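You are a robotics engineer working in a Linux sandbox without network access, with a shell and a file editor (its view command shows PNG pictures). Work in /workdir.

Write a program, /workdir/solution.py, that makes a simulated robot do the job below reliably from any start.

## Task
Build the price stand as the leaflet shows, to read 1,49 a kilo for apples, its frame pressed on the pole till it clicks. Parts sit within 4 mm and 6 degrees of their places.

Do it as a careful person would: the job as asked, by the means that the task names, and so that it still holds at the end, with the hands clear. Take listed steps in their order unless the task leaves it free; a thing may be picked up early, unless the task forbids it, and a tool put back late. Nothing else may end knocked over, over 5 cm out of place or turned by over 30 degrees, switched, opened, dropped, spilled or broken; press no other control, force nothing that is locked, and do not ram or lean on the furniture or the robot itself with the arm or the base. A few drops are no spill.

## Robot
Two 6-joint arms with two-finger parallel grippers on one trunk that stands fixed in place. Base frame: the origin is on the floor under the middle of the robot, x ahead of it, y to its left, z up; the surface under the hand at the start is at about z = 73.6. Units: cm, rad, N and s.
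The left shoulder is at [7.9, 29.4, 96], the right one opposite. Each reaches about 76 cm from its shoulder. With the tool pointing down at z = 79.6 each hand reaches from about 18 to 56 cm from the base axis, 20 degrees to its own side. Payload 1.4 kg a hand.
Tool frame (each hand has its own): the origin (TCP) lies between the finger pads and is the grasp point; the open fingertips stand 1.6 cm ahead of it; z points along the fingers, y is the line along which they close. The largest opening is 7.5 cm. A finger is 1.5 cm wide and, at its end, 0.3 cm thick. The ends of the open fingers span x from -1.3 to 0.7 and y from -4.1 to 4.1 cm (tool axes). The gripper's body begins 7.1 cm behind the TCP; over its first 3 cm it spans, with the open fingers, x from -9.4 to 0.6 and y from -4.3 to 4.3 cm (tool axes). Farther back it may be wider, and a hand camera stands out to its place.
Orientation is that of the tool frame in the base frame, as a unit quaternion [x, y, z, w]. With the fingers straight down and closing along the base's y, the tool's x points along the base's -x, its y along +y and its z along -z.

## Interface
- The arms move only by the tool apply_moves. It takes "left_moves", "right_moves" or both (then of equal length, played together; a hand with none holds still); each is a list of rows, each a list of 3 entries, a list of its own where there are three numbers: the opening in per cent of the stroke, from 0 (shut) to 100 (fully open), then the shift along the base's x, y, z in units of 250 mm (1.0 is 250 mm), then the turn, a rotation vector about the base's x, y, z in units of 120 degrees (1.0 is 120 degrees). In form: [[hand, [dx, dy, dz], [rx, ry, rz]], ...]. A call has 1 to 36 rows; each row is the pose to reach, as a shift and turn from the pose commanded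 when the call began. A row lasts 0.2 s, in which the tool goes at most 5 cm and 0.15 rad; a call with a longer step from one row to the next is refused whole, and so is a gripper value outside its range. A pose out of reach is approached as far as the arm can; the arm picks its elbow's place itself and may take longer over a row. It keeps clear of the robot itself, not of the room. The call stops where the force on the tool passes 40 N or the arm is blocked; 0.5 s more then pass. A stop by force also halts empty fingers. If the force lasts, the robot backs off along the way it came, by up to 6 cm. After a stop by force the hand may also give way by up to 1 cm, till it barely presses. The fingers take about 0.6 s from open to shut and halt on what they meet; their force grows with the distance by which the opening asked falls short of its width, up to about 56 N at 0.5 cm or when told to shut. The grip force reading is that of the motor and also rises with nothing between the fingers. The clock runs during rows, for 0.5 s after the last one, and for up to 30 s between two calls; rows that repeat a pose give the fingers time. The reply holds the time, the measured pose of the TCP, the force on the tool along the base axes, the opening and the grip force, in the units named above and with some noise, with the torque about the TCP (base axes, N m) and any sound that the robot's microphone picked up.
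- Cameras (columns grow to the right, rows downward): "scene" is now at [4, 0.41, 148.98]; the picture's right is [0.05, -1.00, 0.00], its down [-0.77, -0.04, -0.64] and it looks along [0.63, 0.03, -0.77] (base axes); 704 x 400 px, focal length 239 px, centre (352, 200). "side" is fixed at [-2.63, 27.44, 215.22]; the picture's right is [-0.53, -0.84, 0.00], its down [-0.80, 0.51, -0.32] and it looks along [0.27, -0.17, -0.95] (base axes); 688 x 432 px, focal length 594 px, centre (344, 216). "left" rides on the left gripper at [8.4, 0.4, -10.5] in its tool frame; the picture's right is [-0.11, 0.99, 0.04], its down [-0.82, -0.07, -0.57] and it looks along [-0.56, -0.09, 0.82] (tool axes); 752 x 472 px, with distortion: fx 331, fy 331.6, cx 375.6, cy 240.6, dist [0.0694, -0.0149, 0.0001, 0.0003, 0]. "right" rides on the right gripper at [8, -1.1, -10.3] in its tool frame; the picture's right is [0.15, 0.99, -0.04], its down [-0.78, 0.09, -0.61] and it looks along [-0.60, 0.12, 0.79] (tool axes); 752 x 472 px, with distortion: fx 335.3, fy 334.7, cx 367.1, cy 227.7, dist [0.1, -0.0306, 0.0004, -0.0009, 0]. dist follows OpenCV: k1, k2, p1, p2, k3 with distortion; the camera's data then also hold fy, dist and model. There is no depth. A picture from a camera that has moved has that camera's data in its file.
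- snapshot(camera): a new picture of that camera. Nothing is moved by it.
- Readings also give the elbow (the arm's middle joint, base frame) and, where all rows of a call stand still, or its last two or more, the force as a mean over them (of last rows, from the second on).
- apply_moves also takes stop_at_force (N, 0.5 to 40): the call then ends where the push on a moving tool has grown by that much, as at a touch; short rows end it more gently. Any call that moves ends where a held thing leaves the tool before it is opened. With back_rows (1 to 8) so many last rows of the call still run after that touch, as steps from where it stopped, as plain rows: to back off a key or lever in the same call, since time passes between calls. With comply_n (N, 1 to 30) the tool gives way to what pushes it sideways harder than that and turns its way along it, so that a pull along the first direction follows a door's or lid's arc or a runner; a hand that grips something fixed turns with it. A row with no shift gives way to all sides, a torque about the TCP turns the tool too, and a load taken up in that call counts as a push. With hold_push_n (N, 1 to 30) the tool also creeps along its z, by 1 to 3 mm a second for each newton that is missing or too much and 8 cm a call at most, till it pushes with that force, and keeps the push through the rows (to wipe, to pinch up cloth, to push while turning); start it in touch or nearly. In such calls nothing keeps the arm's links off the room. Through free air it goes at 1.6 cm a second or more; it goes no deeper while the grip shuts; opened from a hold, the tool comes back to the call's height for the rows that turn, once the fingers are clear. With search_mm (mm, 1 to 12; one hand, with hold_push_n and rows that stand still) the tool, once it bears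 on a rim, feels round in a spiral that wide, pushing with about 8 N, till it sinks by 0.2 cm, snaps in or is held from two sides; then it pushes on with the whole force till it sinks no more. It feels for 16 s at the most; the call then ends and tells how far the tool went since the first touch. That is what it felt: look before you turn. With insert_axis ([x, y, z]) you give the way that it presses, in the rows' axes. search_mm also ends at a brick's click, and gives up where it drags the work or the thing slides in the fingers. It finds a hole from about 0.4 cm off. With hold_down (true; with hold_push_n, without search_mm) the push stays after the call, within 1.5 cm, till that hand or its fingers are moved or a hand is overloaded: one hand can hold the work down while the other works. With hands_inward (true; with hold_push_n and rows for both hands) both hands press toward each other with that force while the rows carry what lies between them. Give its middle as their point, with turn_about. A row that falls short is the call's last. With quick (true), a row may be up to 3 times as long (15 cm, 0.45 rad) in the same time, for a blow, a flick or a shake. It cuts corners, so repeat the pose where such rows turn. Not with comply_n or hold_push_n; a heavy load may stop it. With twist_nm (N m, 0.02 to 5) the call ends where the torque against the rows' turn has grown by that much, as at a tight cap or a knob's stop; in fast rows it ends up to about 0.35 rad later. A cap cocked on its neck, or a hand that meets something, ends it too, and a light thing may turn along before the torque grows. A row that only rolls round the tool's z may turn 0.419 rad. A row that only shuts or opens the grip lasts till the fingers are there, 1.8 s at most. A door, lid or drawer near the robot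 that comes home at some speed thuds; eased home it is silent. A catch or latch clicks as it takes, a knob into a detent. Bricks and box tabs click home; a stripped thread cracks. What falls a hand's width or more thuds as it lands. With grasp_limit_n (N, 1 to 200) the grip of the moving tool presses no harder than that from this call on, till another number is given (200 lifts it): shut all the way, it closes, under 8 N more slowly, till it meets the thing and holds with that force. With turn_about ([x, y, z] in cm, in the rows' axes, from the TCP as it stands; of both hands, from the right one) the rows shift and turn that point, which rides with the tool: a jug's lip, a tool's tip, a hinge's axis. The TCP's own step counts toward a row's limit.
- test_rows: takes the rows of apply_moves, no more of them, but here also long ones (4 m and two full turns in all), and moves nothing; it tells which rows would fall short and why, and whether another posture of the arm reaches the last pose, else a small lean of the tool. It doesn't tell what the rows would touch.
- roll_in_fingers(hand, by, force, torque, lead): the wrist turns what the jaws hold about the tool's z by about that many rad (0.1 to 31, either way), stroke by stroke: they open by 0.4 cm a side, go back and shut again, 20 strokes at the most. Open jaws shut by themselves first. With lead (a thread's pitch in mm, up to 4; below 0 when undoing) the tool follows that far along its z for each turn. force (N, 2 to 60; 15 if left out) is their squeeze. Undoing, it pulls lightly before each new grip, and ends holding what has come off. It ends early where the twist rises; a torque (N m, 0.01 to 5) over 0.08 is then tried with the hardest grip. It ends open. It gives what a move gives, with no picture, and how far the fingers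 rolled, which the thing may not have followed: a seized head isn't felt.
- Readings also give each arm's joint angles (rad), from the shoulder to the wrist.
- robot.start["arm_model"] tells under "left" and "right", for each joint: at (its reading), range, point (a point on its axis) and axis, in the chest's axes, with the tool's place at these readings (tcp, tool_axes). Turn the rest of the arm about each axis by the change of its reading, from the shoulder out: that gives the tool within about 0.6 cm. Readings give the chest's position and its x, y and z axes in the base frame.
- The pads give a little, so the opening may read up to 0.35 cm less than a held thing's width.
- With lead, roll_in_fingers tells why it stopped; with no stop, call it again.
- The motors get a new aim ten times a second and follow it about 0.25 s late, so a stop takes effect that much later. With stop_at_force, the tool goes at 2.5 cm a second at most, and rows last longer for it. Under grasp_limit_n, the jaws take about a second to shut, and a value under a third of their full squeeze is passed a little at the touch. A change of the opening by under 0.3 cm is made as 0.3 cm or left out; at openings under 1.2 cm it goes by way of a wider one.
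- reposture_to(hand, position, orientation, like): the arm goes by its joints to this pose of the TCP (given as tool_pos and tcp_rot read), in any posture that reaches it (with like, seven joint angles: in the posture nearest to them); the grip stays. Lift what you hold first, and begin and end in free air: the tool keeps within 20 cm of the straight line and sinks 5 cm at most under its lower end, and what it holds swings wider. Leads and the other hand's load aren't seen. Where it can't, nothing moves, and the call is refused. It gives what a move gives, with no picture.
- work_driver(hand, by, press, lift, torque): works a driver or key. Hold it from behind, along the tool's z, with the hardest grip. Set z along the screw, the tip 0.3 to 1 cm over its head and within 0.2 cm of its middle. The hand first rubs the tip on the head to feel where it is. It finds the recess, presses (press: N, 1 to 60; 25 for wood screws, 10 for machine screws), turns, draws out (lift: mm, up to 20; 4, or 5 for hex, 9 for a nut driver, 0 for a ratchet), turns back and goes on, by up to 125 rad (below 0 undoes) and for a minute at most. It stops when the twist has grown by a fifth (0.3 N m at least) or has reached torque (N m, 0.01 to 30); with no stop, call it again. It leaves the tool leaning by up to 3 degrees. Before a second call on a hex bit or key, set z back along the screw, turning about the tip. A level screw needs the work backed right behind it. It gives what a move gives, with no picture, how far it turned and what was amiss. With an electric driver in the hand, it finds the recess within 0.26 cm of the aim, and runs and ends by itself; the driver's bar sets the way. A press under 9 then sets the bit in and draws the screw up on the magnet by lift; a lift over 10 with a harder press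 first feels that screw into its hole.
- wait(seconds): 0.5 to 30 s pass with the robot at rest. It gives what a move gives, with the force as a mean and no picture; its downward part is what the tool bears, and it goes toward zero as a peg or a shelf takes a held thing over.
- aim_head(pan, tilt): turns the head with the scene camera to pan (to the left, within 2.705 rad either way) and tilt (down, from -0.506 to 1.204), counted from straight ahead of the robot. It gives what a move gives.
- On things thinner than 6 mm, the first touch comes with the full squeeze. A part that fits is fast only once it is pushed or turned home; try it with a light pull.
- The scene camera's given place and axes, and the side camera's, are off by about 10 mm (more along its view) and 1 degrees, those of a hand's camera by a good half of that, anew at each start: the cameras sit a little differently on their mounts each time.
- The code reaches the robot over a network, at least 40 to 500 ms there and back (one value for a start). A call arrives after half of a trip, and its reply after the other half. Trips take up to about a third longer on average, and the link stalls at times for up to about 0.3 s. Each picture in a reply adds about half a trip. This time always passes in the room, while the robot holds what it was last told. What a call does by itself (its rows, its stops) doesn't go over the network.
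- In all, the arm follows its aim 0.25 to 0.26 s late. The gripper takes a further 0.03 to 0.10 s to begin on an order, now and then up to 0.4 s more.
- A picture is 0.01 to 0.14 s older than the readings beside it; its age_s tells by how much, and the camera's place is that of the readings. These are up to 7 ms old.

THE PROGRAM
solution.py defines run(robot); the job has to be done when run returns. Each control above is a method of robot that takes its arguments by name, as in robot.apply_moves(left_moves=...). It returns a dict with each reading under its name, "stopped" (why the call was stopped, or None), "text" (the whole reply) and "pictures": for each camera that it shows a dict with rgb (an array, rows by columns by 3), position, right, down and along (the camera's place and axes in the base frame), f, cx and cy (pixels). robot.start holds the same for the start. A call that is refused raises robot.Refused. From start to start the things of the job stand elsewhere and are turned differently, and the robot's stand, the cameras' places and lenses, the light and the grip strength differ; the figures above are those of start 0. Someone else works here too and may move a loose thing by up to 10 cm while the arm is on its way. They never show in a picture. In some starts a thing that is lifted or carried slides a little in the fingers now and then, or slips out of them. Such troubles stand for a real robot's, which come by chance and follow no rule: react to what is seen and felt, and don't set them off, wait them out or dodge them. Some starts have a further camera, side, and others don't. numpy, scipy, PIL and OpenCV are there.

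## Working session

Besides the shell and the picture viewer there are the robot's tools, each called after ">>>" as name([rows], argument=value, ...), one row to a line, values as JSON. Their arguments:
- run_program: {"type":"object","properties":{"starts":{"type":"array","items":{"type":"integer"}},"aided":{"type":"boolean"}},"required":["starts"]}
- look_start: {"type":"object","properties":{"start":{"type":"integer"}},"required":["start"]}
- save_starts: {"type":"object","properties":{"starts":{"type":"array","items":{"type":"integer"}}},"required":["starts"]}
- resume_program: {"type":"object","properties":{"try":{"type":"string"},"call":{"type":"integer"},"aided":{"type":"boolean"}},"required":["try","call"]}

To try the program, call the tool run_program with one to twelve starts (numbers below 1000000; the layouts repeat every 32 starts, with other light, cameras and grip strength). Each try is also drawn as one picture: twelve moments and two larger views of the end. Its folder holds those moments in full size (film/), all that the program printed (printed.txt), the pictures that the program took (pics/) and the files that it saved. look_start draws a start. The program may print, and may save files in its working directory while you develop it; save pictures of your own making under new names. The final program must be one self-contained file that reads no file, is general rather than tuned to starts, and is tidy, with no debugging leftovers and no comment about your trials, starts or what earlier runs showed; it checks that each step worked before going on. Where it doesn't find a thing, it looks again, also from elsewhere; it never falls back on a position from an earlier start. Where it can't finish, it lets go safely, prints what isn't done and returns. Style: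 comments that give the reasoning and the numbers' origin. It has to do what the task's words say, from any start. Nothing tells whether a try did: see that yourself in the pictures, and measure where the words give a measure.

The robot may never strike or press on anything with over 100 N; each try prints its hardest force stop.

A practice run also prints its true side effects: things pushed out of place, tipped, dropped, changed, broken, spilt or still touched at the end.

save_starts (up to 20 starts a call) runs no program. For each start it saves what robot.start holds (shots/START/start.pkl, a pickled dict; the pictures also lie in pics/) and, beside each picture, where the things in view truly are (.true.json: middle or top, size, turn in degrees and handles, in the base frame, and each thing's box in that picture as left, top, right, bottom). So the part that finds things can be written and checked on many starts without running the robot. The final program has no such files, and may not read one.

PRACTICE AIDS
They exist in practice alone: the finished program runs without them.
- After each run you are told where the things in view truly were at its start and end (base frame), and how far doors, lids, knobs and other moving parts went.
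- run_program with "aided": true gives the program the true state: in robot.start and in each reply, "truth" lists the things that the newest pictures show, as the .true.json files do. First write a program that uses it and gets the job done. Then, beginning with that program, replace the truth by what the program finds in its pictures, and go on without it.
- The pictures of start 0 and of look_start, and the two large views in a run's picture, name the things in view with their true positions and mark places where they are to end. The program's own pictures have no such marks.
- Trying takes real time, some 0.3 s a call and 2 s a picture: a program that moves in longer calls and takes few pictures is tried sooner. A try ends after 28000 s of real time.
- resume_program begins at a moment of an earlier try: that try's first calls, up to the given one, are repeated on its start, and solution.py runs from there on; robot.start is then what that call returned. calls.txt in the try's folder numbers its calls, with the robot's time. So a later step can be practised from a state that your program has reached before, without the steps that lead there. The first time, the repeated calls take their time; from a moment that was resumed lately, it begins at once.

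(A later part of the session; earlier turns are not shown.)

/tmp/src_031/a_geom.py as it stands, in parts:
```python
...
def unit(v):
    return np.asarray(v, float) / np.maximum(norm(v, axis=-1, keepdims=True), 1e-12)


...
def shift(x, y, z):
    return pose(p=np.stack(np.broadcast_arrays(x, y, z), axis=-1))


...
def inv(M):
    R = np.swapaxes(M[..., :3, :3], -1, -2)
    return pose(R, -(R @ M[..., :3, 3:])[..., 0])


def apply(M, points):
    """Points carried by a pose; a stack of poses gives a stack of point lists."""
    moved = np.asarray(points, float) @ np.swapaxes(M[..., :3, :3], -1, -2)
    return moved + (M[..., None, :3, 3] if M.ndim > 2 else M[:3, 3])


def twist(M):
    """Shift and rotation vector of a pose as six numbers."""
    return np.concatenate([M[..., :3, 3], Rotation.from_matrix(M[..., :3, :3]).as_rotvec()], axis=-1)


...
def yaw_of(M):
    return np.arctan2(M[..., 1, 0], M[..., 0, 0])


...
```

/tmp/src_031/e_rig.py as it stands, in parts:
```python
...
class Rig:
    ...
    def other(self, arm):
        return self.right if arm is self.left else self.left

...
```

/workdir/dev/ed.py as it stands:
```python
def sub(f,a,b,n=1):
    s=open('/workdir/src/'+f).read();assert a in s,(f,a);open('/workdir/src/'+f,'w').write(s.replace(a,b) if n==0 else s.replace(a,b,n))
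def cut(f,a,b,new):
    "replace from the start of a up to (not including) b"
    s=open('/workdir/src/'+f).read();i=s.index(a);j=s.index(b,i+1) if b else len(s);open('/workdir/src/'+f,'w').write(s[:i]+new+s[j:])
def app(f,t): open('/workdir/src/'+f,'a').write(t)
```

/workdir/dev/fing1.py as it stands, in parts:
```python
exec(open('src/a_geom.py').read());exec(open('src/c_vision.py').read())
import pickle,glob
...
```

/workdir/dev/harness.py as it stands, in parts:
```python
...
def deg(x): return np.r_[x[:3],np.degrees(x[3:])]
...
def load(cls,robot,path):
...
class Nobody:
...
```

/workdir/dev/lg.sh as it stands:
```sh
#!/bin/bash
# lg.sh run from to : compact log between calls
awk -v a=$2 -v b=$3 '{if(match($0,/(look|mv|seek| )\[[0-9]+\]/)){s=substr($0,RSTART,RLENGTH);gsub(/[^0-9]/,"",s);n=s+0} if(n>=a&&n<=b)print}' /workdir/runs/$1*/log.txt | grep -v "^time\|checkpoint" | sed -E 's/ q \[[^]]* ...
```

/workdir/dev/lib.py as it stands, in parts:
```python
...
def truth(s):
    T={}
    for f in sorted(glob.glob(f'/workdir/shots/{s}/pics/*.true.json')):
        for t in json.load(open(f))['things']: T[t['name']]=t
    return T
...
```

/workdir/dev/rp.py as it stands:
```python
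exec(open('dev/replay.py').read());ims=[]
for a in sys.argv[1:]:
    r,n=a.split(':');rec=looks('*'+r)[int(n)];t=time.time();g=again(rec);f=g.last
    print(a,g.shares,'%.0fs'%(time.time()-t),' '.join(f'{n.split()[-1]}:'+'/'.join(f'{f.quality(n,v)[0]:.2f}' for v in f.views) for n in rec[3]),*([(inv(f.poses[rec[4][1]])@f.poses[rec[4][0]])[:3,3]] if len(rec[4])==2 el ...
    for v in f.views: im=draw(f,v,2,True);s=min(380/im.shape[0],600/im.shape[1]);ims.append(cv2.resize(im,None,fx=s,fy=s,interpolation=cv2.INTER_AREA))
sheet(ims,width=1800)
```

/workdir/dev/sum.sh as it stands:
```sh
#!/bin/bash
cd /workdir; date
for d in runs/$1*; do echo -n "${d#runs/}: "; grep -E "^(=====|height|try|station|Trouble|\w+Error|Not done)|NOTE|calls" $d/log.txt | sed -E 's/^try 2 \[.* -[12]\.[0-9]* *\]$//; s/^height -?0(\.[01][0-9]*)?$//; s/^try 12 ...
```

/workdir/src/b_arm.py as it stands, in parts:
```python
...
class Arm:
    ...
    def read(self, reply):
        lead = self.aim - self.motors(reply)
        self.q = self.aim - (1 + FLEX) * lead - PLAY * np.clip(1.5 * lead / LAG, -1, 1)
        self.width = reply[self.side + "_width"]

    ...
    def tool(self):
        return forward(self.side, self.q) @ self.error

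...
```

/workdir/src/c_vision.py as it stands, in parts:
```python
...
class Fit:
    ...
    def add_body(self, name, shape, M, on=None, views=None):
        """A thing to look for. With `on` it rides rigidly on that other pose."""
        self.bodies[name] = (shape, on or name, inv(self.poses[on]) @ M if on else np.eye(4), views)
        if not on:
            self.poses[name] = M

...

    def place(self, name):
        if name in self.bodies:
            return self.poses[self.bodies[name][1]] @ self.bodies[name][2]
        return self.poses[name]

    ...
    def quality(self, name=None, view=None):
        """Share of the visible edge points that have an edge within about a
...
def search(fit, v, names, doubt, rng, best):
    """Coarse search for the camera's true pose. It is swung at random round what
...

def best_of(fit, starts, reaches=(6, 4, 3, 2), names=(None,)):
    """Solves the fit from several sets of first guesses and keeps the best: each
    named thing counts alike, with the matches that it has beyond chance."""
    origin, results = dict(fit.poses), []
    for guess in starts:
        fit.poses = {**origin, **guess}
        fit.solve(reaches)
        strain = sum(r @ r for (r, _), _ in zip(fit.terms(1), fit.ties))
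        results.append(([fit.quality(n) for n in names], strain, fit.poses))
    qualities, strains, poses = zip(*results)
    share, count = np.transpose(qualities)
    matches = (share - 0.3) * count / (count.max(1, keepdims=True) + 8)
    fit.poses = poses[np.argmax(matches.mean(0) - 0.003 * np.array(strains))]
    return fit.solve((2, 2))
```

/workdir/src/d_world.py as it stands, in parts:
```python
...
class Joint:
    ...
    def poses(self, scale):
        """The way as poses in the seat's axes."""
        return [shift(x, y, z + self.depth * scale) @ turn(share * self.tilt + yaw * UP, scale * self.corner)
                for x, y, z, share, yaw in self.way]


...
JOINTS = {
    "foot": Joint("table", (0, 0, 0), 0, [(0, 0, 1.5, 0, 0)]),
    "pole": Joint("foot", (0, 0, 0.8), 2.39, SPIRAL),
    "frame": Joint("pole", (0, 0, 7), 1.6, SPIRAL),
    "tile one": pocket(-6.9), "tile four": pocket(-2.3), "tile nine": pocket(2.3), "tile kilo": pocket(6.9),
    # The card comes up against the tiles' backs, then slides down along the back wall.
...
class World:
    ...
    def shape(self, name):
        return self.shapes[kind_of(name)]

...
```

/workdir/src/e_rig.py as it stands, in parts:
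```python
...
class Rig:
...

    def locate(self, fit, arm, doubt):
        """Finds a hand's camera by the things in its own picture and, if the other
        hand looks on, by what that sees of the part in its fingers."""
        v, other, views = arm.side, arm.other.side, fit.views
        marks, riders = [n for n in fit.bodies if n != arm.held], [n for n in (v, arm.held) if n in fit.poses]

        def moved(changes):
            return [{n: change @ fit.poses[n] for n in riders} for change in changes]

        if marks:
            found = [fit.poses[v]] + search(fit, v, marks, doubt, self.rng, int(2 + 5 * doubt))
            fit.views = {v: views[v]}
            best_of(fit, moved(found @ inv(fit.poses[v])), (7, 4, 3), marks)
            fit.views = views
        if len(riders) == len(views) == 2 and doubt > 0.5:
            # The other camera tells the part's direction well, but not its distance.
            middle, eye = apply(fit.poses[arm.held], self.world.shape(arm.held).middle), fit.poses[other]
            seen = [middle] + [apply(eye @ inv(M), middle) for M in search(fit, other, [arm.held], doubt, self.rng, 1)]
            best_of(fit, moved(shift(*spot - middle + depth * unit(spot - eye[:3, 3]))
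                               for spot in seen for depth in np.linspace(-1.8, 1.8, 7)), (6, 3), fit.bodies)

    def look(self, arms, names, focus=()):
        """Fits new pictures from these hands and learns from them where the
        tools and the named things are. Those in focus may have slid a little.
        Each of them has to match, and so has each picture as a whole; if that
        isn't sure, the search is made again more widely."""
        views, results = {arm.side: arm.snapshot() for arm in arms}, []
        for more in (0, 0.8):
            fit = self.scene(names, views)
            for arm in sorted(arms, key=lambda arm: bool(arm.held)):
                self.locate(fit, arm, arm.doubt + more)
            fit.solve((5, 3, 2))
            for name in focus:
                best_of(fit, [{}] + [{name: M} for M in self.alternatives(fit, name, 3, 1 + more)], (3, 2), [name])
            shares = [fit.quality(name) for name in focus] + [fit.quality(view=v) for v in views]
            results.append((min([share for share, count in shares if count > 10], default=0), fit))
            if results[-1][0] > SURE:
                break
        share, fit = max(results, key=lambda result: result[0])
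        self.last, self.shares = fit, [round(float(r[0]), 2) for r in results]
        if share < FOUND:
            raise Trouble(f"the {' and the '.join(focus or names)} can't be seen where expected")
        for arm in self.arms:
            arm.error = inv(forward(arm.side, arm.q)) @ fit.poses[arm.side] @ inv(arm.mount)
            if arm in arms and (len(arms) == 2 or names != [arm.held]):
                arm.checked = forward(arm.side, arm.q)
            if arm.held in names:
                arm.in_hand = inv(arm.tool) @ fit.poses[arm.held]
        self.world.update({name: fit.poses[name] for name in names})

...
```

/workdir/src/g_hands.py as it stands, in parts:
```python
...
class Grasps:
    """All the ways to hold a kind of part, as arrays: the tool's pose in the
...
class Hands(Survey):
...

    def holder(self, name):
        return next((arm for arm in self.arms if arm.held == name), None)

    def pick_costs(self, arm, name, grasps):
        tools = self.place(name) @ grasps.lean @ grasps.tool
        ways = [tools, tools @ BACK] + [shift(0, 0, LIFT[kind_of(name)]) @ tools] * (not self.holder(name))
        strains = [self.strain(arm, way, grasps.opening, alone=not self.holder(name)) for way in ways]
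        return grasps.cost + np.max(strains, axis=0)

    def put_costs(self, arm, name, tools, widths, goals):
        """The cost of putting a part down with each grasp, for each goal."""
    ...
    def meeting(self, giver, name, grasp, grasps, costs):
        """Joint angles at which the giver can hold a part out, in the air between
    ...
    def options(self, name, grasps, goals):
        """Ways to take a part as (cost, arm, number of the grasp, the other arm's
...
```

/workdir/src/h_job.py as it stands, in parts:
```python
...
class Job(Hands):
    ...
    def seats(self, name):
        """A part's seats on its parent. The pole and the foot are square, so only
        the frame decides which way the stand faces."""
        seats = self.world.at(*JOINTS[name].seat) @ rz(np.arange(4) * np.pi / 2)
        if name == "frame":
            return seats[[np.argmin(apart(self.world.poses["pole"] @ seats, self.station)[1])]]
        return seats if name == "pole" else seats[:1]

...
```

View /workdir/pics/m.png

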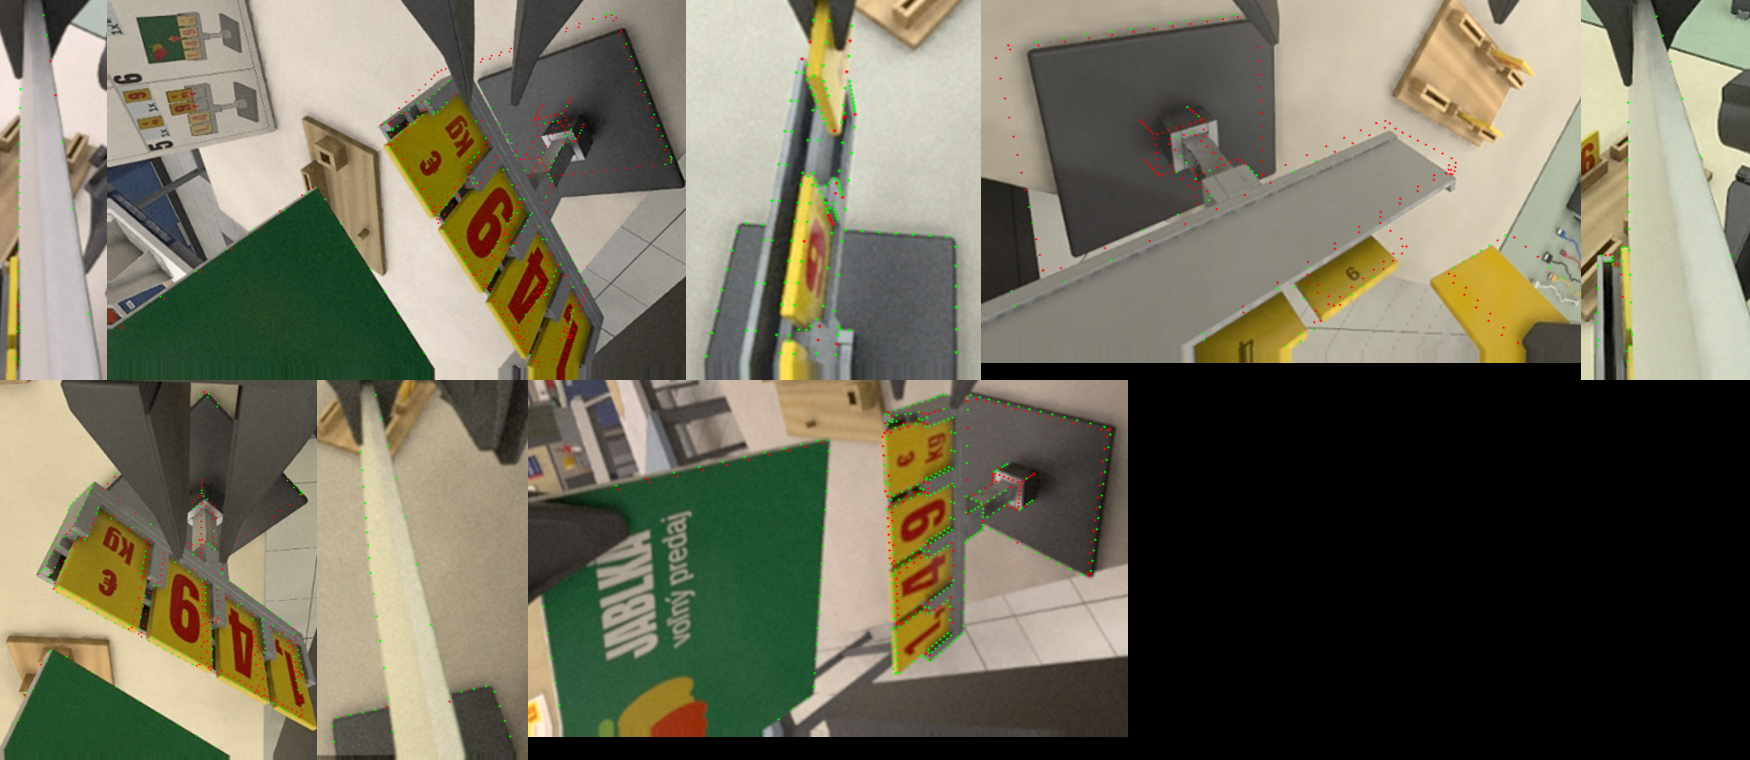

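```bash
cd /workdir && cat > /tmp/e.py <<'E'
exec(open('/workdir/dev/ed.py').read())
cut('e_rig.py','        v, other, views = arm.side','        if len(riders) == len(views)','''        v, other, views, bodies = arm.side, arm.other.side, fit.views, fit.bodies
        marks = [n for n in bodies if n not in (arm.held, arm.other.held)]
        riders = [n for n in (v, arm.held) if n in fit.poses]

        def moved(changes):
            return [{n: change @ fit.poses[n] for n in riders} for change in changes]

        if marks:
            found = [fit.poses[v]] + search(fit, v, marks, doubt, self.rng, int(2 + 5 * doubt))
            fit.views, fit.bodies = {v: views[v]}, {n: bodies[n] for n in bodies if n != arm.other.held}
            best_of(fit, moved(found @ inv(fit.poses[v])), (7, 4, 3), marks)
            fit.views, fit.bodies = views, bodies
''')
E
python3 /tmp/e.py; python3 dev/rp.py 131:318 132:321 141:257 135:248 132:301 135:233 129:97 142:62 133:164
```

```text
TROUBLE the card and the frame can't be seen where expected
131:318 [0.23, 0.23] 7s foot:0.00/0.33 pole:0.00/0.26 frame:0.88/0.20 one:0.00/0.18 four:0.00/0.16 nine:0.00/0.19 kilo:0.00/0.20 card:0.82/0.76 [ 0.38  0.08 13.09]
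TROUBLE the tile kilo and the frame can't be seen where expected
132:321 [0.14, 0.13] 6s foot:0.94/0.19 pole:0.00/0.23 frame:0.70/0.11 one:0.00/0.00 four:0.31/0.21 nine:0.92/0.13 kilo:0.73/0.03 [ 6.91 -1.25  9.51]
TROUBLE the card and the frame can't be seen where expected
141:257 [0.45, 0.46] 6s foot:0.00/0.29 pole:0.00/0.61 frame:0.48/0.46 one:0.00/0.33 four:0.00/0.56 nine:0.00/0.66 kilo:0.00/0.64 card:0.86/0.87 [-0.93  0.52 11.97]
135:248 [0.63] 3s foot:0.91/0.51 pole:0.00/0.56 frame:0.00/0.69 one:0.00/0.81 four:0.00/0.44 nine:0.00/0.40 kilo:0.00/0.52 card:0.84/0.79 [-0.08  1.75 11.61]
132:301 [0.72] 1s rack:0.70 kilo:0.87 six:0.00 seven:0.00
135:233 [0.37, 0.58] 2s board:0.57 card:0.62
129:97 [0.46, 0.59] 0s frame:0.59
TROUBLE the frame can't be seen where expected
142:62 [0.26, 0.26] 1s frame:0.26
133:164 [0.52, 0.53] 2s rack:0.66 four:0.53 nine:0.00 kilo:0.76 six:0.79 seven:0.72
```

View /workdir/pics/m.png

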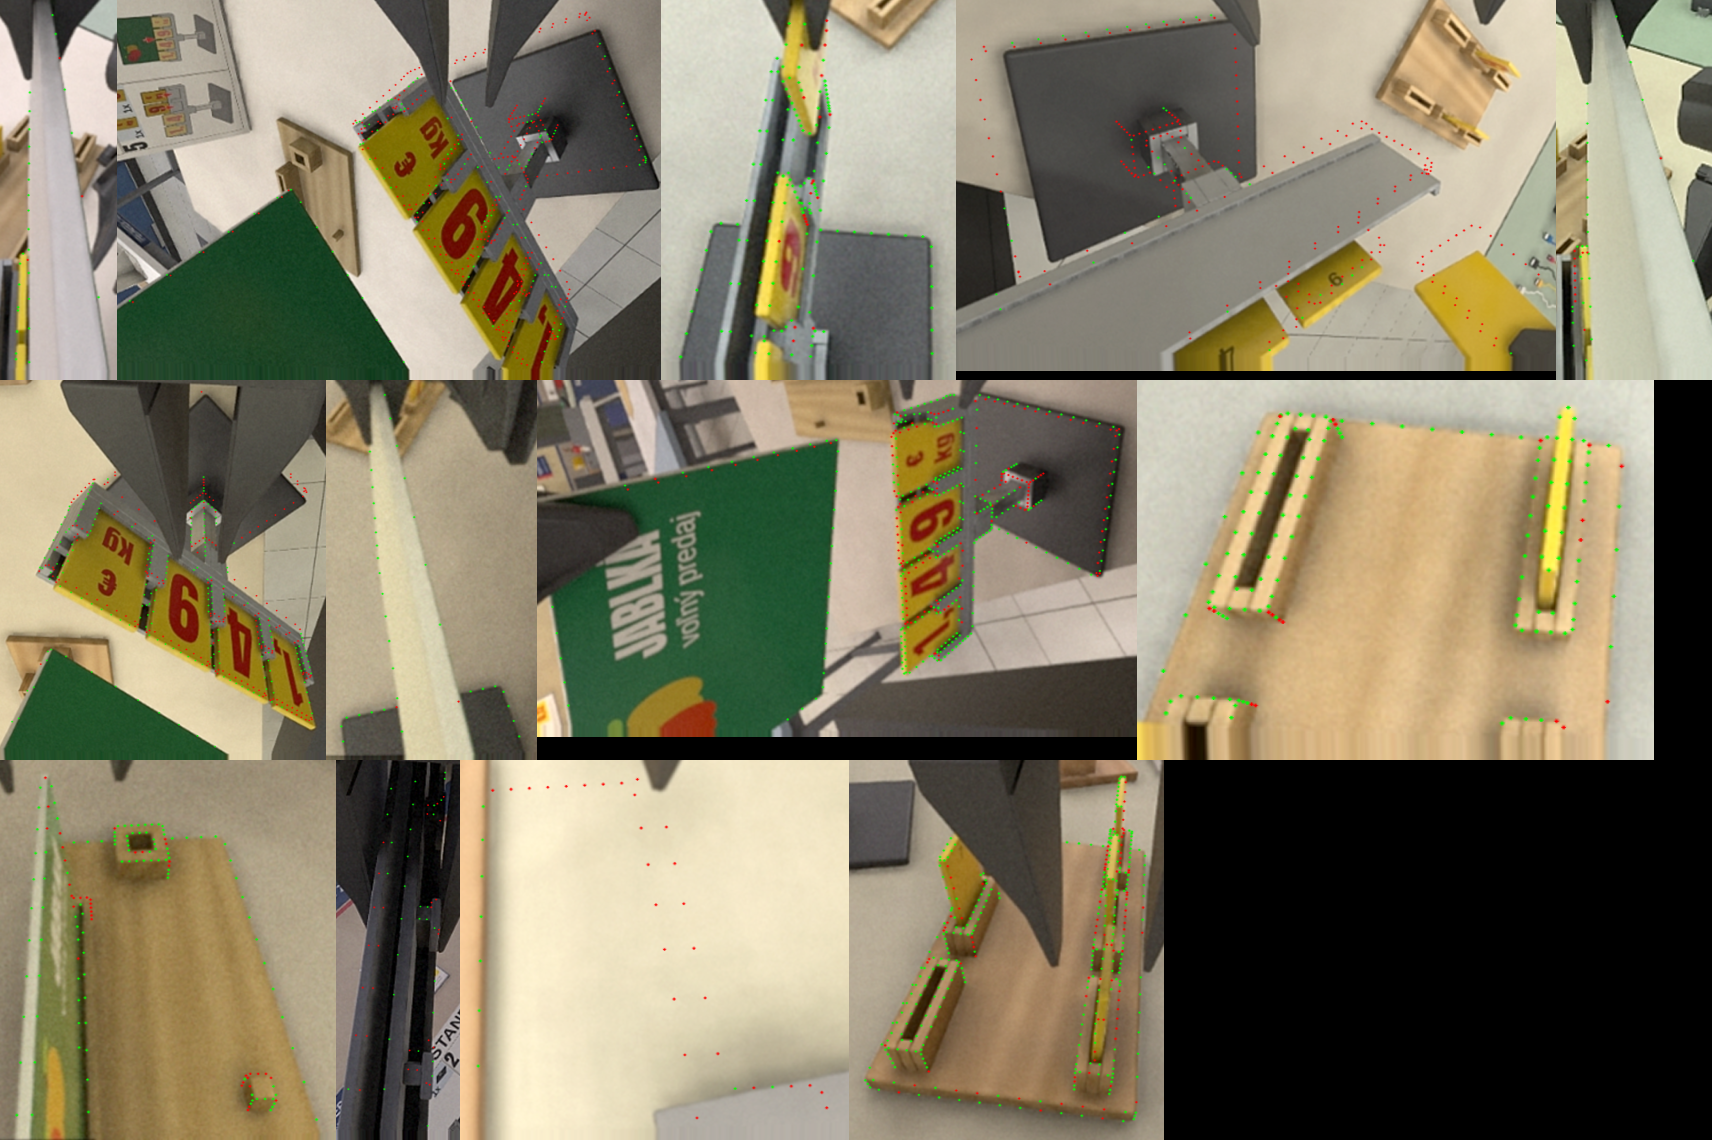

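```bash
cd /workdir && cat > /tmp/e.py <<'E'
exec(open('/workdir/dev/ed.py').read())
cut('e_rig.py','    def locate(self','    def look(self','''    def locate(self, fit, arms, more):
        """Finds the hands' cameras one after the other, by the resting things in
        their own pictures. A held part is left out of the onlooker's picture till
        the end, where it tells that part's direction well but not its distance."""
        views, fit.views, bodies = fit.views, {}, dict(fit.bodies)
        marks = [name for name in bodies if not self.holder(name)]
        for name in set(bodies) - set(marks):
            fit.add_body(name, self.world.shape(name), fit.poses[name], views=[self.holder(name).side])

        def moved(changes):
            return [{n: change @ fit.poses[n] for n in (v, arm.held) if n in fit.poses} for change in changes]

        for arm in sorted(arms, key=lambda arm: bool(arm.held)):
            v, doubt = arm.side, arm.doubt + more
            fit.views[v] = views[v]
            if marks:
                found = [fit.poses[v]] + search(fit, v, marks, doubt, self.rng, int(2 + 5 * doubt))
                best_of(fit, moved(found @ inv(fit.poses[v])), (7, 4, 3), marks, v)
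        fit.bodies = bodies
        if arm.held in bodies and len(arms) == 2 and doubt > 0.5:
            middle, eye = apply(fit.poses[arm.held], self.world.shape(arm.held).middle), fit.poses[arm.other.side]
            seen = [apply(eye @ inv(M), middle) for M in search(fit, arm.other.side, [arm.held], doubt, self.rng, 1)]
            best_of(fit, moved(shift(*spot - middle + depth * unit(spot - eye[:3, 3]))
                               for spot in [middle] + seen for depth in np.linspace(-1.8, 1.8, 7)), (6, 3), bodies)

''')
sub('e_rig.py','''            for arm in sorted(arms, key=lambda arm: bool(arm.held)):
                self.locate(fit, arm, arm.doubt + more)
''','''            self.locate(fit, arms, more)
''')
sub('g_hands.py','''    def holder(self, name):
        return next((arm for arm in self.arms if arm.held == name), None)

''','')
sub('e_rig.py','''    def place(self, name):''','''    def holder(self, name):
        return next((arm for arm in self.arms if arm.held == name), None)

    def place(self, name):''')
sub('c_vision.py','names=(None,)):','names=(None,), view=None):')
sub('c_vision.py','[fit.quality(n) for n in names]','[fit.quality(n, view) for n in names]')
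E
python3 /tmp/e.py; python3 dev/rp.py 131:318 132:321 141:257 135:248 ; cat dev/qual.py
```

```text
131:318 [0.8] 3s foot:0.91/0.00 pole:0.70/0.00 frame:0.82/0.63 one:0.50/0.00 four:0.85/0.00 nine:0.86/0.00 kilo:0.85/0.00 card:0.78/0.90 [ 0.13 -0.24 12.4 ]
132:321 [0.75] 3s foot:0.88/0.95 pole:0.44/0.00 frame:0.82/0.69 one:0.00/0.00 four:0.67/0.19 nine:0.81/0.90 kilo:0.82/0.71 [ 6.94 -1.26  9.41]
141:257 [0.67] 3s foot:0.91/0.00 pole:0.82/0.00 frame:0.76/0.52 one:0.94/0.00 four:0.86/0.00 nine:0.86/0.00 kilo:0.77/0.00 card:0.89/0.83 [-0.98  0.49 11.7 ]
135:248 [0.71] 3s foot:0.81/0.91 pole:0.51/0.00 frame:0.71/0.00 one:0.76/0.00 four:0.55/0.00 nine:0.45/0.00 kilo:0.58/0.00 card:0.80/0.84 [-0.16  1.73 11.52]
import re,glob,sys,numpy as np,collections
D=collections.defaultdict(list)
for f in sorted(sum([glob.glob(f'runs/{r}*/log.txt') for r in sys.argv[1:]],[])):
    for l in open(f):
        m=re.match(r' look\[(\d+)\] (\S+)',l)
        if not m: continue
        for n in re.findall(r'd_(?:tile )?(\w+)\[',l):
            q=[float(x) for x in re.search(r' %s:([0-9./]+)'%n,l).group(1).split('/')]
            D[n if n in('foot','pole','frame','card','rack','board') else 'tile'].append((max(q),f.split('start')[1].split('/')[0]+':'+m.group(1)))
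for k,v in D.items():
    v.sort();print(k,len(v),np.percentile([a for a,_ in v],[5,25,50]).round(2),*[f'{a}@{b}' for a,b in v[:9] if a<.56])
```

View /workdir/pics/m.png

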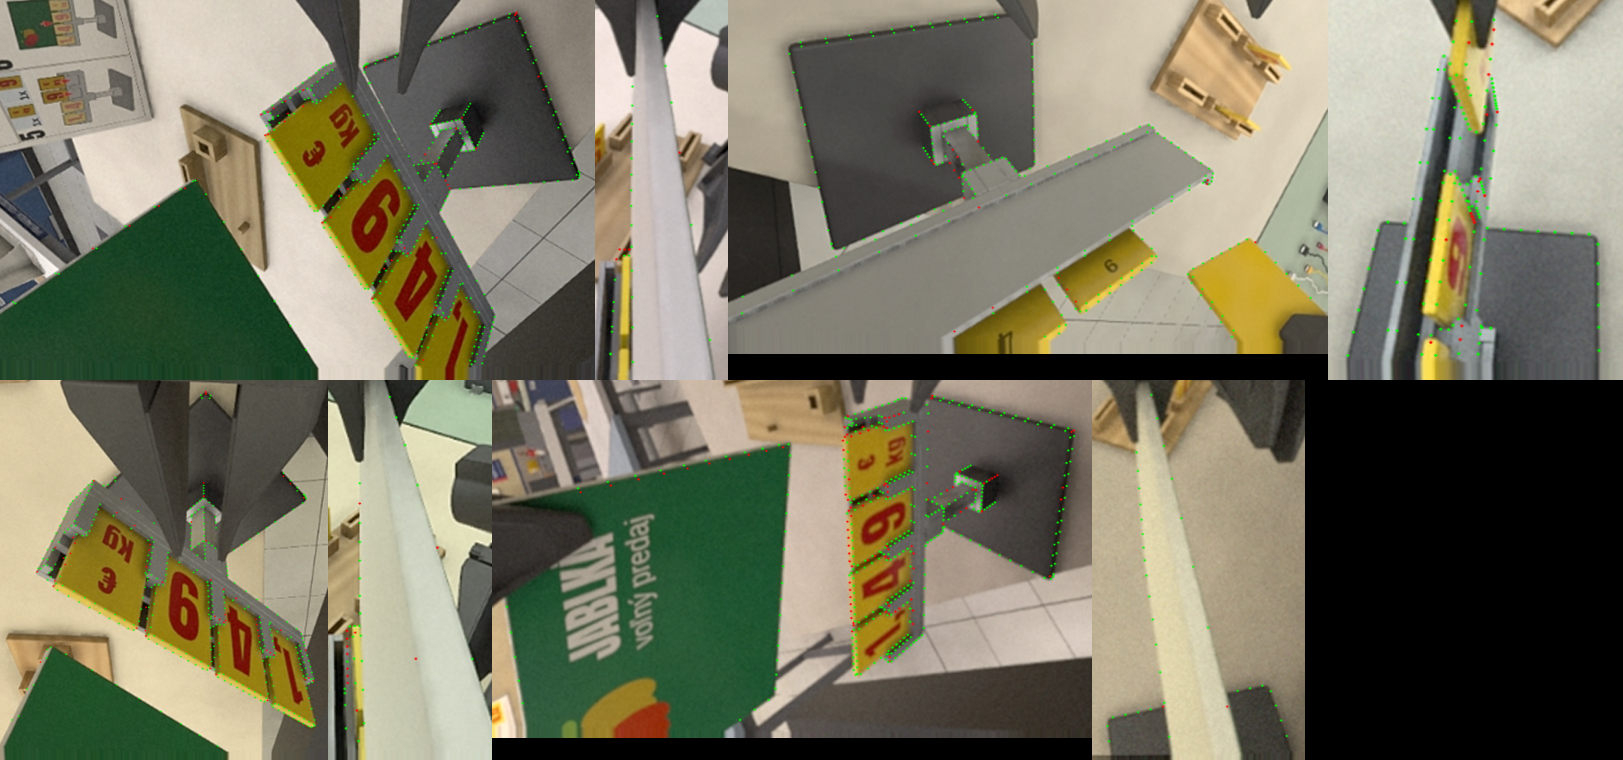

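```bash
cd /workdir && ls runs | tail -16; dev/sum.sh 03[89]; grep -n -B4 "no hand can reach" runs/*start133/log.txt | cut -c1-220 | head -40
```

```text
036_start3
037_start6
038_start128
038_start129
039_start130
039_start131
039_start132
039_start133
039_start134
039_start135
039_start136
039_start137
039_start138
039_start139
039_start141
039_start142
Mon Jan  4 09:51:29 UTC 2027
038_start128: |su |fo |po try 2 [ 0.14 0.38 -0. ] |fr |on try 2 [ 0.03 0.02 -0.78] try 2 [-0.01 0.01 -0.81] |fo |ni |ki |ca time 831 calls 303 
038_start129: |su |fo |po |fr |on |fo |ni |ki |ca time 793 calls 279 
039_start130: |su |fo |po try 2 [-0.04 -0.1 -0.99] |fr |on |fo |ni |ki |ca time 759 calls 273 
039_start131: |su |fo  [27] ['stopped in row 8 (left hand): the held thing left the tool; the commanded pose is now the measured one'] ! the left arm was stopped (stopped in row 8 (left hand): the held thing left the tool; the commanded pose is now the measured one |po try 2 [ 0.33 0.21 -0.2 ] try 2 [ 0.51 -0.99 -0.03] |fr |on try 2 [0.01 0.37 0.92] |fo |ni |ki |ca height 1.96 ! the card sits 2.0 cm too high time 1054 calls 369 
039_start132: |su |fo  [26] ['stopped in row 9 (right hand): the held thing left the tool; the commanded pose is now the measured one'] ! the right arm was stopped (stopped in row 9 (right hand): the held thing left the tool; the commanded pose is now the measured o |po |fr |on try 2 [-0.51 0.49 0.7 ] try 2 [-0.88 0.49 0.74] try 2 [-0.99 0.51 0.75] ! the tile one doesn't go in try 2 [ 0.02 -0.06 -0.56] |fo |ni |ki ! the tile kilo can't be seen where expected try 2 [-0.01 -0.02 -0.92] ! the tile kilo can't be seen where expected ! the tile kilo can't be seen where expected ! the tile kilo can't be seen where expected Not done: tile kilo, card time 1102 calls 347 
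039_start133: |su |fo |po |fr ! no hand can reach the frame ! no hand can reach the frame  [69] ['stopped in row 9 (left hand): the held thing left the tool; the commanded pose is now the measured one'] ! the left arm was stopped (stopped in row 9 (left hand): the held thing left the tool; the commanded pose is now the measured one try 17 |on |fo |ni |ki |ca ! no hand can reach the card ! no hand can reach the card time 935 calls 308 
039_start134: |su |fo |po |fr try 17 |on try 2 [ 0.1 -0.12 -0.96] |fo |ni |ki |ca time 838 calls 281 
039_start135: |su |fo |po |fr try 2 [ 0.05 -0.09 -0.97] try 17 |on |fo |ni |ki |ca try 2 [-0.33 -0.38 1.04] try 2 [-0.28 -0.4 1.16] ! the card doesn't go in time 1122 calls 316 
039_start136: |su |fo |po |fr |on |fo |ni |ki try 2 [0.36 0.46 0.72] try 2 [0.36 0.41 0.65] try 2 [0.38 0.42 0.66] |ca time 929 calls 302 
039_start137: |su |fo |po |fr |on |fo |ni  [178] ['stopped in row 8 (right hand): the held thing left the tool; the commanded pose is now the measured one'] ! the right arm was stopped (stopped in row 8 (right hand): the held thing left the tool; the commanded pose is now the measured o ! no hand can reach the tile nine ! no hand can reach the tile nine ! no hand can reach the tile nine Not done: tile nine, tile kilo, card time 602 calls 197 
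039_start138: |su ! the tile nine can't be told from the others |fo |po |fr |on |fo |ni |ki |ca time 824 calls 291 
039_start139: |su ! the tile kilo can't be told from the others ! the tile nine can't be told from the others |fo  [68] ['stopped in row 8 (left hand): the held thing left the tool; the commanded pose is now the measured one'] ! the left arm was stopped (stopped in row 8 (left hand): the held thing left the tool; the commanded pose is now the measured one  [85] ['stopped in row 13 (left hand): the held thing left the tool; the commanded pose is now the measured one'] ! the left arm was stopped (stopped in row 13 (left hand): the held thing left the tool; the commanded pose is now the measured on |po |fr ! no hand can reach the frame ! no hand can reach the frame ! no hand can reach the frame ! no hand can reach the frame Not done: frame, tile one, tile four, tile nine, tile kilo, card time 483 calls 172 
039_start141: |su |fo |po |fr |on |fo |ni |ki |ca try 2 [-0.42 -0.46 0.44] try 2 [ 0.35 -0.63 0.71] try 2 [-0.27 0.43 -0.59] ! the card doesn't go in ! the card can't change hands ! the card can't change hands ! the card can't change hands Not done: card time 982 calls 319 
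039_start142: |su |fo |po |fr ! the frame can't be seen where expected |on |fo |ni |ki |ca time 898 calls 286 
201-height -0.03
202-===== frame
203-== checkpoint before_frame at call 46
204-time 172
205:Trouble with the frame: no hand can reach the frame
--
247-    cand frame [39.81 23.08 74.45] yaw 82 up 0.03 col 0.66 edge 0.08
248-    cand frame [27.97 14.06 73.67] yaw -93 up -0.02 col 0.37 edge 0.23
249-    cand frame [32.23 24.38 72.53] yaw 97 up 0.12 col 0.74 edge 0.45
250- seek[53] frame left True 0.7s table
251:Trouble with the frame: no hand can reach the frame
--
541-height 0.01
542-===== card
543-== checkpoint before_card at call 251
544-time 735
545:Trouble with the card: no hand can reach the card
--
586-    cand card [65.33 17.51 72.88] yaw -137 up -0.02 col 0.44 edge 0.40
587-    cand card [56.02 28.51 74.42] yaw -165 up -0.23 col 0.54 edge 0.57
588- seek[257] card left True 0.3s board
589- figure card left back
590:Trouble with the card: no hand can reach the card
```

```bash
cd /workdir && cat > /tmp/a.py <<'E'
exec(open('dev/replay.py').read())
for part in ('frame','card'):
    g=load(Job,Nobody(),f'runs/039_start133/state_before_{part}.pkl');w=g.world
    print(part,{n:(M[:3,3].round(1).tolist(),int(np.degrees(yaw_of(M)))) for n,M in w.poses.items()})
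    print([deg(twist(a.error)) for a in g.arms])
    G=Grasps(w,part);goals=w.poses[JOINTS[part].parent]@g.seats(part)
    for e in (0,1):
        for a in g.arms:
            if e: a.error=np.eye(4)
            pk=g.pick_costs(a,part,G);pt=g.put_costs(a,part,G.tool,G.width,goals).min(0)
            print(a.side,'pick',np.isfinite(pk).sum(),pk.min(),'put',np.isfinite(pt).sum(),pt.min(),'both',np.isfinite(pk+pt).sum())
        o=g.options(part,G,goals);print(len(o),[(round(c,1),a.side,i,t is None or g.meeting(a,part,G.tool[i],G,t) is not None) for c,a,i,t in o[:8]])
E
python3 /tmp/a.py; cat dev/lib.py dev/truthworld.py dev/feas2.py
```

```text
frame {'foot': ([32.9, -3.4, 73.4], -91), 'board': ([53.2, 14.3, 73.4], -83), 'rack': ([47.2, -19.8, 73.4], -110), 'card': ([58.9, 28.1, 73.7], -153), 'pole': ([32.9, -3.4, 74.2], 177), 'leaflet': ([63.6, 1.3, 73.2], -88), 'frame': ([32.2, 24.3, 73.1], 96), 'tile one': ([40.7, -25.1, 74.4], -110), 'tile four': ([49.0, -28.4, 73.4], -110), 'tile nine': ([45.8, -11.5, 74.4], -111), 'tile kilo': ([53.4, -14.5, 74.6], -112), 'tile six': ([51.1, -21.2, 74.4], -110), 'tile seven': ([43.2, -18.2, 74.4], -109)}
[array([ 0.88,  0.15, -0.08,  1.51,  2.43, -1.35]), array([-0.27, -0.4 , -0.66,  2.29,  0.87,  2.5 ])]
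left pick 0 inf put 3 1.506607906802098 both 0
right pick 0 inf put 4 1.463421741783093 both 0
0 []
left pick 0 inf put 3 1.516918583782787 both 0
right pick 0 inf put 4 1.4657125562338031 both 0
0 []
card {'foot': ([32.5, -2.8, 73.4], -90), 'board': ([53.2, 14.2, 73.4], -83), 'rack': ([47.0, -19.7, 73.4], -110), 'card': ([58.9, 28.1, 73.7], -153), 'pole': ([32.5, -2.8, 74.2], 179), 'leaflet': ([63.6, 1.3, 73.2], -88), 'frame': ([32.5, -2.9, 81.3], -89), 'tile one': ([31.9, 4.1, 84.1], -89), 'tile four': ([31.9, -0.6, 84.1], -89), 'tile nine': ([32.0, -5.2, 84.1], -89), 'tile kilo': ([32.0, -9.9, 84.1], -89), 'tile six': ([50.8, -21.1, 74.4], -110), 'tile seven': ([43.2, -18.3, 74.4], -108)}
[array([ 0.09,  0.77, -0.27, -1.86, -0.83, -1.73]), array([ 1.16,  0.21, -0.58, -2.08,  2.67,  0.04])]
left pick 0 inf put 91 1.002073637455044 both 0
right pick 0 inf put 182 0.998064295030555 both 0
0 []
left pick 0 inf put 98 0.999843453618122 both 0
right pick 0 inf put 175 0.9989704788502093 both 0
0 []
import glob,json,pickle,sys,time,os
for _f in sorted(glob.glob('/workdir/src/*.py')): exec(compile(open(_f).read(),_f,'exec'))
np.set_printoptions(precision=2,suppress=True,linewidth=180)
SC={int(k):v for k,v in json.load(open('/workdir/dev/scales.json')).items()}
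exec(open('/workdir/dev/bundle.py').read())
def truth(s):
    T={}
    for f in sorted(glob.glob(f'/workdir/shots/{s}/pics/*.true.json')):
        for t in json.load(open(f))['things']: T[t['name']]=t
    return T
def start(s): return pickle.load(open(f'/workdir/shots/{s}/start.pkl','rb'))
class Fake:
    def __init__(s,st): s.start=st
exec(open('/workdir/dev/truthworld.py').read())
def data(s): return pickle.load(open(sorted(glob.glob(f'/workdir/runs/*_start{s}/data.pkl'))[-1],'rb'))
def truth_world(T,s):
    w=World(s,T['price stand foot']['foot_top_z'][0]);tp=lambda t:shift(*t['centre'][:2],t['foot_top_z'][0])@rz(rad(t['yaw']))
    for k,n in(('price stand foot','foot'),('square pole','pole'),('apple card','card'),('parts board','board'),('tile rack','rack')):
        if k in T: w.poses[n]=tp(T[k])
    for k,t in T.items():
        if k.endswith(' tile'): w.poses['tile '+k.split()[-2]]=tp(t)
    if 'price frame' in T:
        t=T['price frame'];w.poses['frame']=shift(*t['centre'])@rz(rad(t['yaw']))@rx(np.pi/2)@w.at(0,0,-3.7)
    return w
exec(open('dev/lib.py').read())
for s,n,si in [(s,'card',0) for s in(4,6,17,21,26,30,12,25)]+[(12,'tile four',1),(12,'tile kilo',1),(23,'tile nine',1),(23,'tile kilo',1),(23,'tile four',1)]:
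    st=start(s);g=Rig(Fake(st));T=truth(s);w=g.world=truth_world(T,SC[s]);a=g.arms[si]
    for b in g.arms: b.q=PARKED[b.side]
    M=w.poses[n];out=f'{s:2d} {n} {M[:2,3]} yaw {np.degrees(yaw_of(M)):.0f} r={norm(M[:2,3]-SHOULDER[a.side][:2]):.1f} '
    x,roll,p=grid([-8,-6,-4,0,4,6,8] if n=='card' else [-1,0,1],[0,np.pi],rad(np.arange(-90,91,10)))
    for t in(0,3,6,9,12,16,20):
        sg=np.sign(M[0,1])
        G=rx(-sg*rad(t))@w.at(x,0*x,0*x+(11.7 if n=='card' else 5.8))@DOWN@rz(roll)@ry(p)
        q,e=a.joints(M@G);e=e-1e-3*abs(p);i=np.argmax(e)
        out+=f'| {t}: {e[i]:.1f} x{x[i]:.0f} p{np.degrees(p[i]):.0f} '
    print(out)
for s in(11,12,14,16,24,8,22,3,27):
    T=truth(s);print(s,[(k,T[k]['centre'],T[k]['yaw'],T[k]['tilt']) for k in('price frame','parts board','leaflet') if k in T])
```

```bash
cd /workdir && ls runs/039_start133 | head -30 | tr '\n' ' '; dev/lg.sh 039_start133 0 17 150 | grep -v "cand \(foot\|board\|rack\|leaflet\)\|mv" | head -90; python3 - <<'E'
exec(open('dev/lib.py').read())
for k,t in truth(5).items(): print(k,t['centre'],t['yaw'],t.get('tilt'))
E
```

```text
calls.txt film film.png k008l.jpg k010r.jpg k010sl.jpg k010sr.jpg k010ss.jpg k013l.jpg k015l.jpg k018l.jpg k026l.jpg k030l.jpg k030r.jpg k033l.jpg k033r.jpg k040l.jpg k040r.jpg k046l.jpg k046r.jpg k051ss.jpg k053l.jpg k053sl.jpg k056ss.jpg k058l.jpg k058sl.jpg k060l.jpg k062l.jpg k064l.jpg k068l.jpg ===== survey
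calibrated [0.9 0.9] [0.0 -0.0 -0. -0.0 -0.0 0.0]
calibrated [0.9 0.8] [-0. 0.0 -0.0 0.0 -0. -0.0]
 seek[6] foot scene True 1.3s table
 seek[6] board scene True 2.2s table
 seek[6] rack scene True 2.2s table
 seek[6] foot scene True 1.8s table
 seek[6] board scene True 2.8s table
 seek[6] rack scene True 5.3s table
 seek[6] leaflet scene True 3.1s table
 cand frame [30.8 23.5 74.3] yaw 96 up 0.0 col 0.7 edge 0.67
 cand frame [40.0 24.4 74.6] yaw -85 up 0.0 col 0.6 edge 0.53
 cand frame [105.0 32.2 74.3] yaw -92 up -0.0 col 0.4 edge 0.47
 cand frame [31.4 23.6 75.1] yaw -81 up -0.0 col 0.7 edge 0.38
 cand frame [39.1 24.5 74.5] yaw 95 up -0.0 col 0.5 edge 0.25
 cand frame [105.1 32.4 74.0] yaw 89 up 0.0 col 0.4 edge 0.27
 seek[6] frame scene True 2.1s table
 look[8] l board:0.7 dl[0.8 0.1 -0.7 -0.4 1.2 0.2] d_board[0.0 0.1 -0. -0. -0. 0.0]
 look[10] r rack:0.6 dr[0.2 -1.6 -0.7 2.5 1.1 -0.5] d_rack[-0.1 0.0 -0. 0. 0. -0.2]
 seek[10] leaflet scene True 6.2s table
 cand frame [31.7 23.8 74.0] yaw 96 up 0.0 col 0.7 edge 0.66
 cand frame [41.3 25.0 73.7] yaw -84 up 0.0 col 0.6 edge 0.54
 cand frame [39.9 29.8 74.9] yaw -81 up 0.1 col 0.4 edge 0.27
 cand frame [32.4 23.9 74.8] yaw -81 up -0.0 col 0.7 edge 0.38
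 cand frame [41.0 24.8 74.5] yaw 95 up -0.0 col 0.5 edge 0.33
 cand frame [40.2 25.6 74.8] yaw 103 up -0.0 col 0.6 edge 0.25
 cand frame [32.1 24.2 73.0] yaw 97 up 0.0 col 0.7 edge 0.68
 seek[10] frame scene True 2.3s table
 cand card [59.4 18.6 73.4] yaw -81 up 1.0 col 0.5 edge 0.52
 cand card [57.4 17.8 74.3] yaw -86 up 1.0 col 0.5 edge 0.67
 cand card [57.4 17.8 74.3] yaw -87 up 1.0 col 0.5 edge 0.69
 cand card [58.9 28.0 73.7] yaw -154 up -0.2 col 0.6 edge 0.72
 cand card [64.1 17.0 73.3] yaw -153 up 0.2 col 0.7 edge 0.62
 cand card [57.5 24.3 73.8] yaw -131 up -0.0 col 0.6 edge 0.22
 cand card [57.3 17.8 74.3] yaw -87 up 1.0 col 0.5 edge 0.69
 seek[10] card left True 1.5s table
 cand pole [52.8 2.3 74.4] yaw -51 up 1.0 col 0.5 edge 0.24
 cand pole [48.3 5.4 74.4] yaw -88 up 1.0 col 0.4 edge 0.14
 cand pole [48.3 5.4 74.4] yaw -88 up 1.0 col 0.4 edge 0.14
 cand pole [62.0 -0.2 75.2] yaw -107 up 0.0 col 0.5 edge 0.30
 cand pole [62.4 -1.4 74.9] yaw -115 up 0.0 col 0.5 edge 0.28
 cand pole [62.7 1.5 74.5] yaw -86 up -0.0 col 0.4 edge 0.28
 cand pole [54.2 2.9 74.5] yaw -86 up 1.0 col 0.5 edge 0.52
 seek[10] pole left True 2.1s board
 cand tile 1 [45.8 -11.5 74.4] yaw -111 up 1.0 col 0.8 edge 0.62
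 cand tile 1 [45.9 -8.8 74.4] yaw -28 up 1.0 col 0.1 edge 0.25
 cand tile 1 [47.1 -11.2 74.4] yaw -58 up 1.0 col 0.7 edge 0.29
 cand tile 1 [48.2 -14.8 74.1] yaw 162 up 0.0 col 0.7 edge 0.41
 cand tile 1 [50.1 -8.2 74.5] yaw 164 up -0.0 col 0.7 edge 0.21
 cand tile 1 [44.4 -12.3 75.3] yaw -82 up -0.1 col 0.5 edge 0.26
 cand tile 1 [45.7 -11.5 74.4] yaw -111 up 1.0 col 0.8 edge 0.63
 seek[10] tile 1 right True 1.9s rack
 cand tile 2 [43.2 -18.2 74.3] yaw -111 up 1.0 col 0.8 edge 0.74
 cand tile 2 [43.2 -18.3 74.4] yaw -86 up 1.0 col 0.7 edge 0.44
 cand tile 2 [43.2 -18.2 74.4] yaw -110 up 1.0 col 0.8 edge 0.75
 cand tile 2 [44.9 -20.5 75.2] yaw -22 up -0.0 col 0.7 edge 0.44
 cand tile 2 [47.1 -15.1 74.9] yaw -24 up 0.0 col 0.7 edge 0.44
 cand tile 2 [46.0 -22.1 74.4] yaw 172 up -0.0 col 0.8 edge 0.20
 cand tile 2 [43.2 -18.2 74.4] yaw -111 up 1.0 col 0.8 edge 0.74
 seek[10] tile 2 right True 1.7s rack
 cand tile 3 [40.7 -25.0 74.3] yaw -111 up 1.0 col 0.9 edge 0.80
 cand tile 3 [40.7 -25.1 74.3] yaw -113 up 1.0 col 0.8 edge 0.78
 cand tile 3 [40.7 -25.0 74.3] yaw -111 up 1.0 col 0.9 edge 0.81
 cand tile 3 [42.4 -29.3 74.3] yaw -23 up -0.0 col 0.8 edge 0.57
 cand tile 3 [44.6 -23.8 74.3] yaw -22 up 0.0 col 0.8 edge 0.49
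 cand tile 3 [39.5 -25.4 74.3] yaw -112 up 0.0 col 0.7 edge 0.57
 cand tile 3 [40.7 -25.0 74.4] yaw -111 up 1.0 col 0.9 edge 0.81
 seek[10] tile 3 right True 0.6s rack
 cand tile 4 [54.6 -14.2 73.4] yaw -107 up 1.0 col 0.8 edge 0.40
 cand tile 4 [53.1 -14.3 74.5] yaw -112 up 1.0 col 0.7 edge 0.66
 cand tile 4 [53.4 -14.4 74.3] yaw -94 up 1.0 col 0.7 edge 0.49
 cand tile 4 [51.9 -14.7 75.2] yaw -100 up -0.1 col 0.5 edge 0.42
 cand tile 4 [57.9 -14.4 76.4] yaw -98 up -0.2 col 0.7 edge 0.31
 cand tile 4 [52.7 -12.9 73.6] yaw -104 up 0.0 col 0.5 edge 0.30
 cand tile 4 [53.3 -14.4 74.5] yaw -112 up 1.0 col 0.7 edge 0.67
 seek[10] tile 4 right True 0.8s rack
 cand tile 5 [50.7 -21.1 74.4] yaw -111 up 1.0 col 0.8 edge 0.63
 cand tile 5 [50.4 -20.9 74.4] yaw -93 up 1.0 col 0.8 edge 0.45
 cand tile 5 [50.8 -21.1 74.4] yaw -111 up 1.0 col 0.8 edge 0.63
 cand tile 5 [51.6 -24.2 74.2] yaw 157 up -0.0 col 0.6 edge 0.42
 cand tile 5 [53.4 -19.1 74.5] yaw -23 up -0.0 col 0.7 edge 0.31
 cand tile 5 [50.1 -20.2 74.6] yaw -107 up -0.0 col 0.7 edge 0.29
 cand tile 5 [51.1 -21.2 74.4] yaw -111 up 1.0 col 0.8 edge 0.66
 seek[10] tile 5 right True 1.7s rack
 cand tile 6 [48.0 -27.8 74.4] yaw -103 up 1.0 col 0.8 edge 0.63
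 cand tile 6 [47.9 -27.7 74.4] yaw -138 up 1.0 col 0.8 edge 0.46
 cand tile 6 [49.0 -28.3 73.4] yaw -111 up 1.0 col 0.8 edge 0.67
 cand tile 6 [47.6 -27.2 74.6] yaw -125 up -0.1 col 0.6 edge 0.38
 cand tile 6 [51.7 -30.2 74.0] yaw -125 up -0.0 col 0.5 edge 0.51
 cand tile 6 [49.6 -31.7 73.8] yaw 164 up 0.0 col 0.6 edge 0.35
price stand foot [33.0, -2.8, 74.9] -1.0 0
square pole [54.5, 3.4, 78.6] -83.0 0
figure one tile [40.8, -24.6, 77.2] -111.0 3
figure four tile [48.2, -27.4, 77.2] -111.0 3
figure nine tile [45.9, -11.2, 77.2] -111.0 3
kilo tile [53.3, -14.0, 77.2] -111.0 3
apple card [57.3, 18.0, 80.6] -83.0 3
price frame [35.3, 24.3, 74.4] 96.0 90
figure seven tile [43.3, -17.9, 77.2] -111.0 3
figure six tile [50.8, -20.7, 77.2] -111.0 3
tile rack [47.2, -19.3, 74.7] -111.0 0
parts board [53.2, 14.6, 75.0] -83.0 0
```

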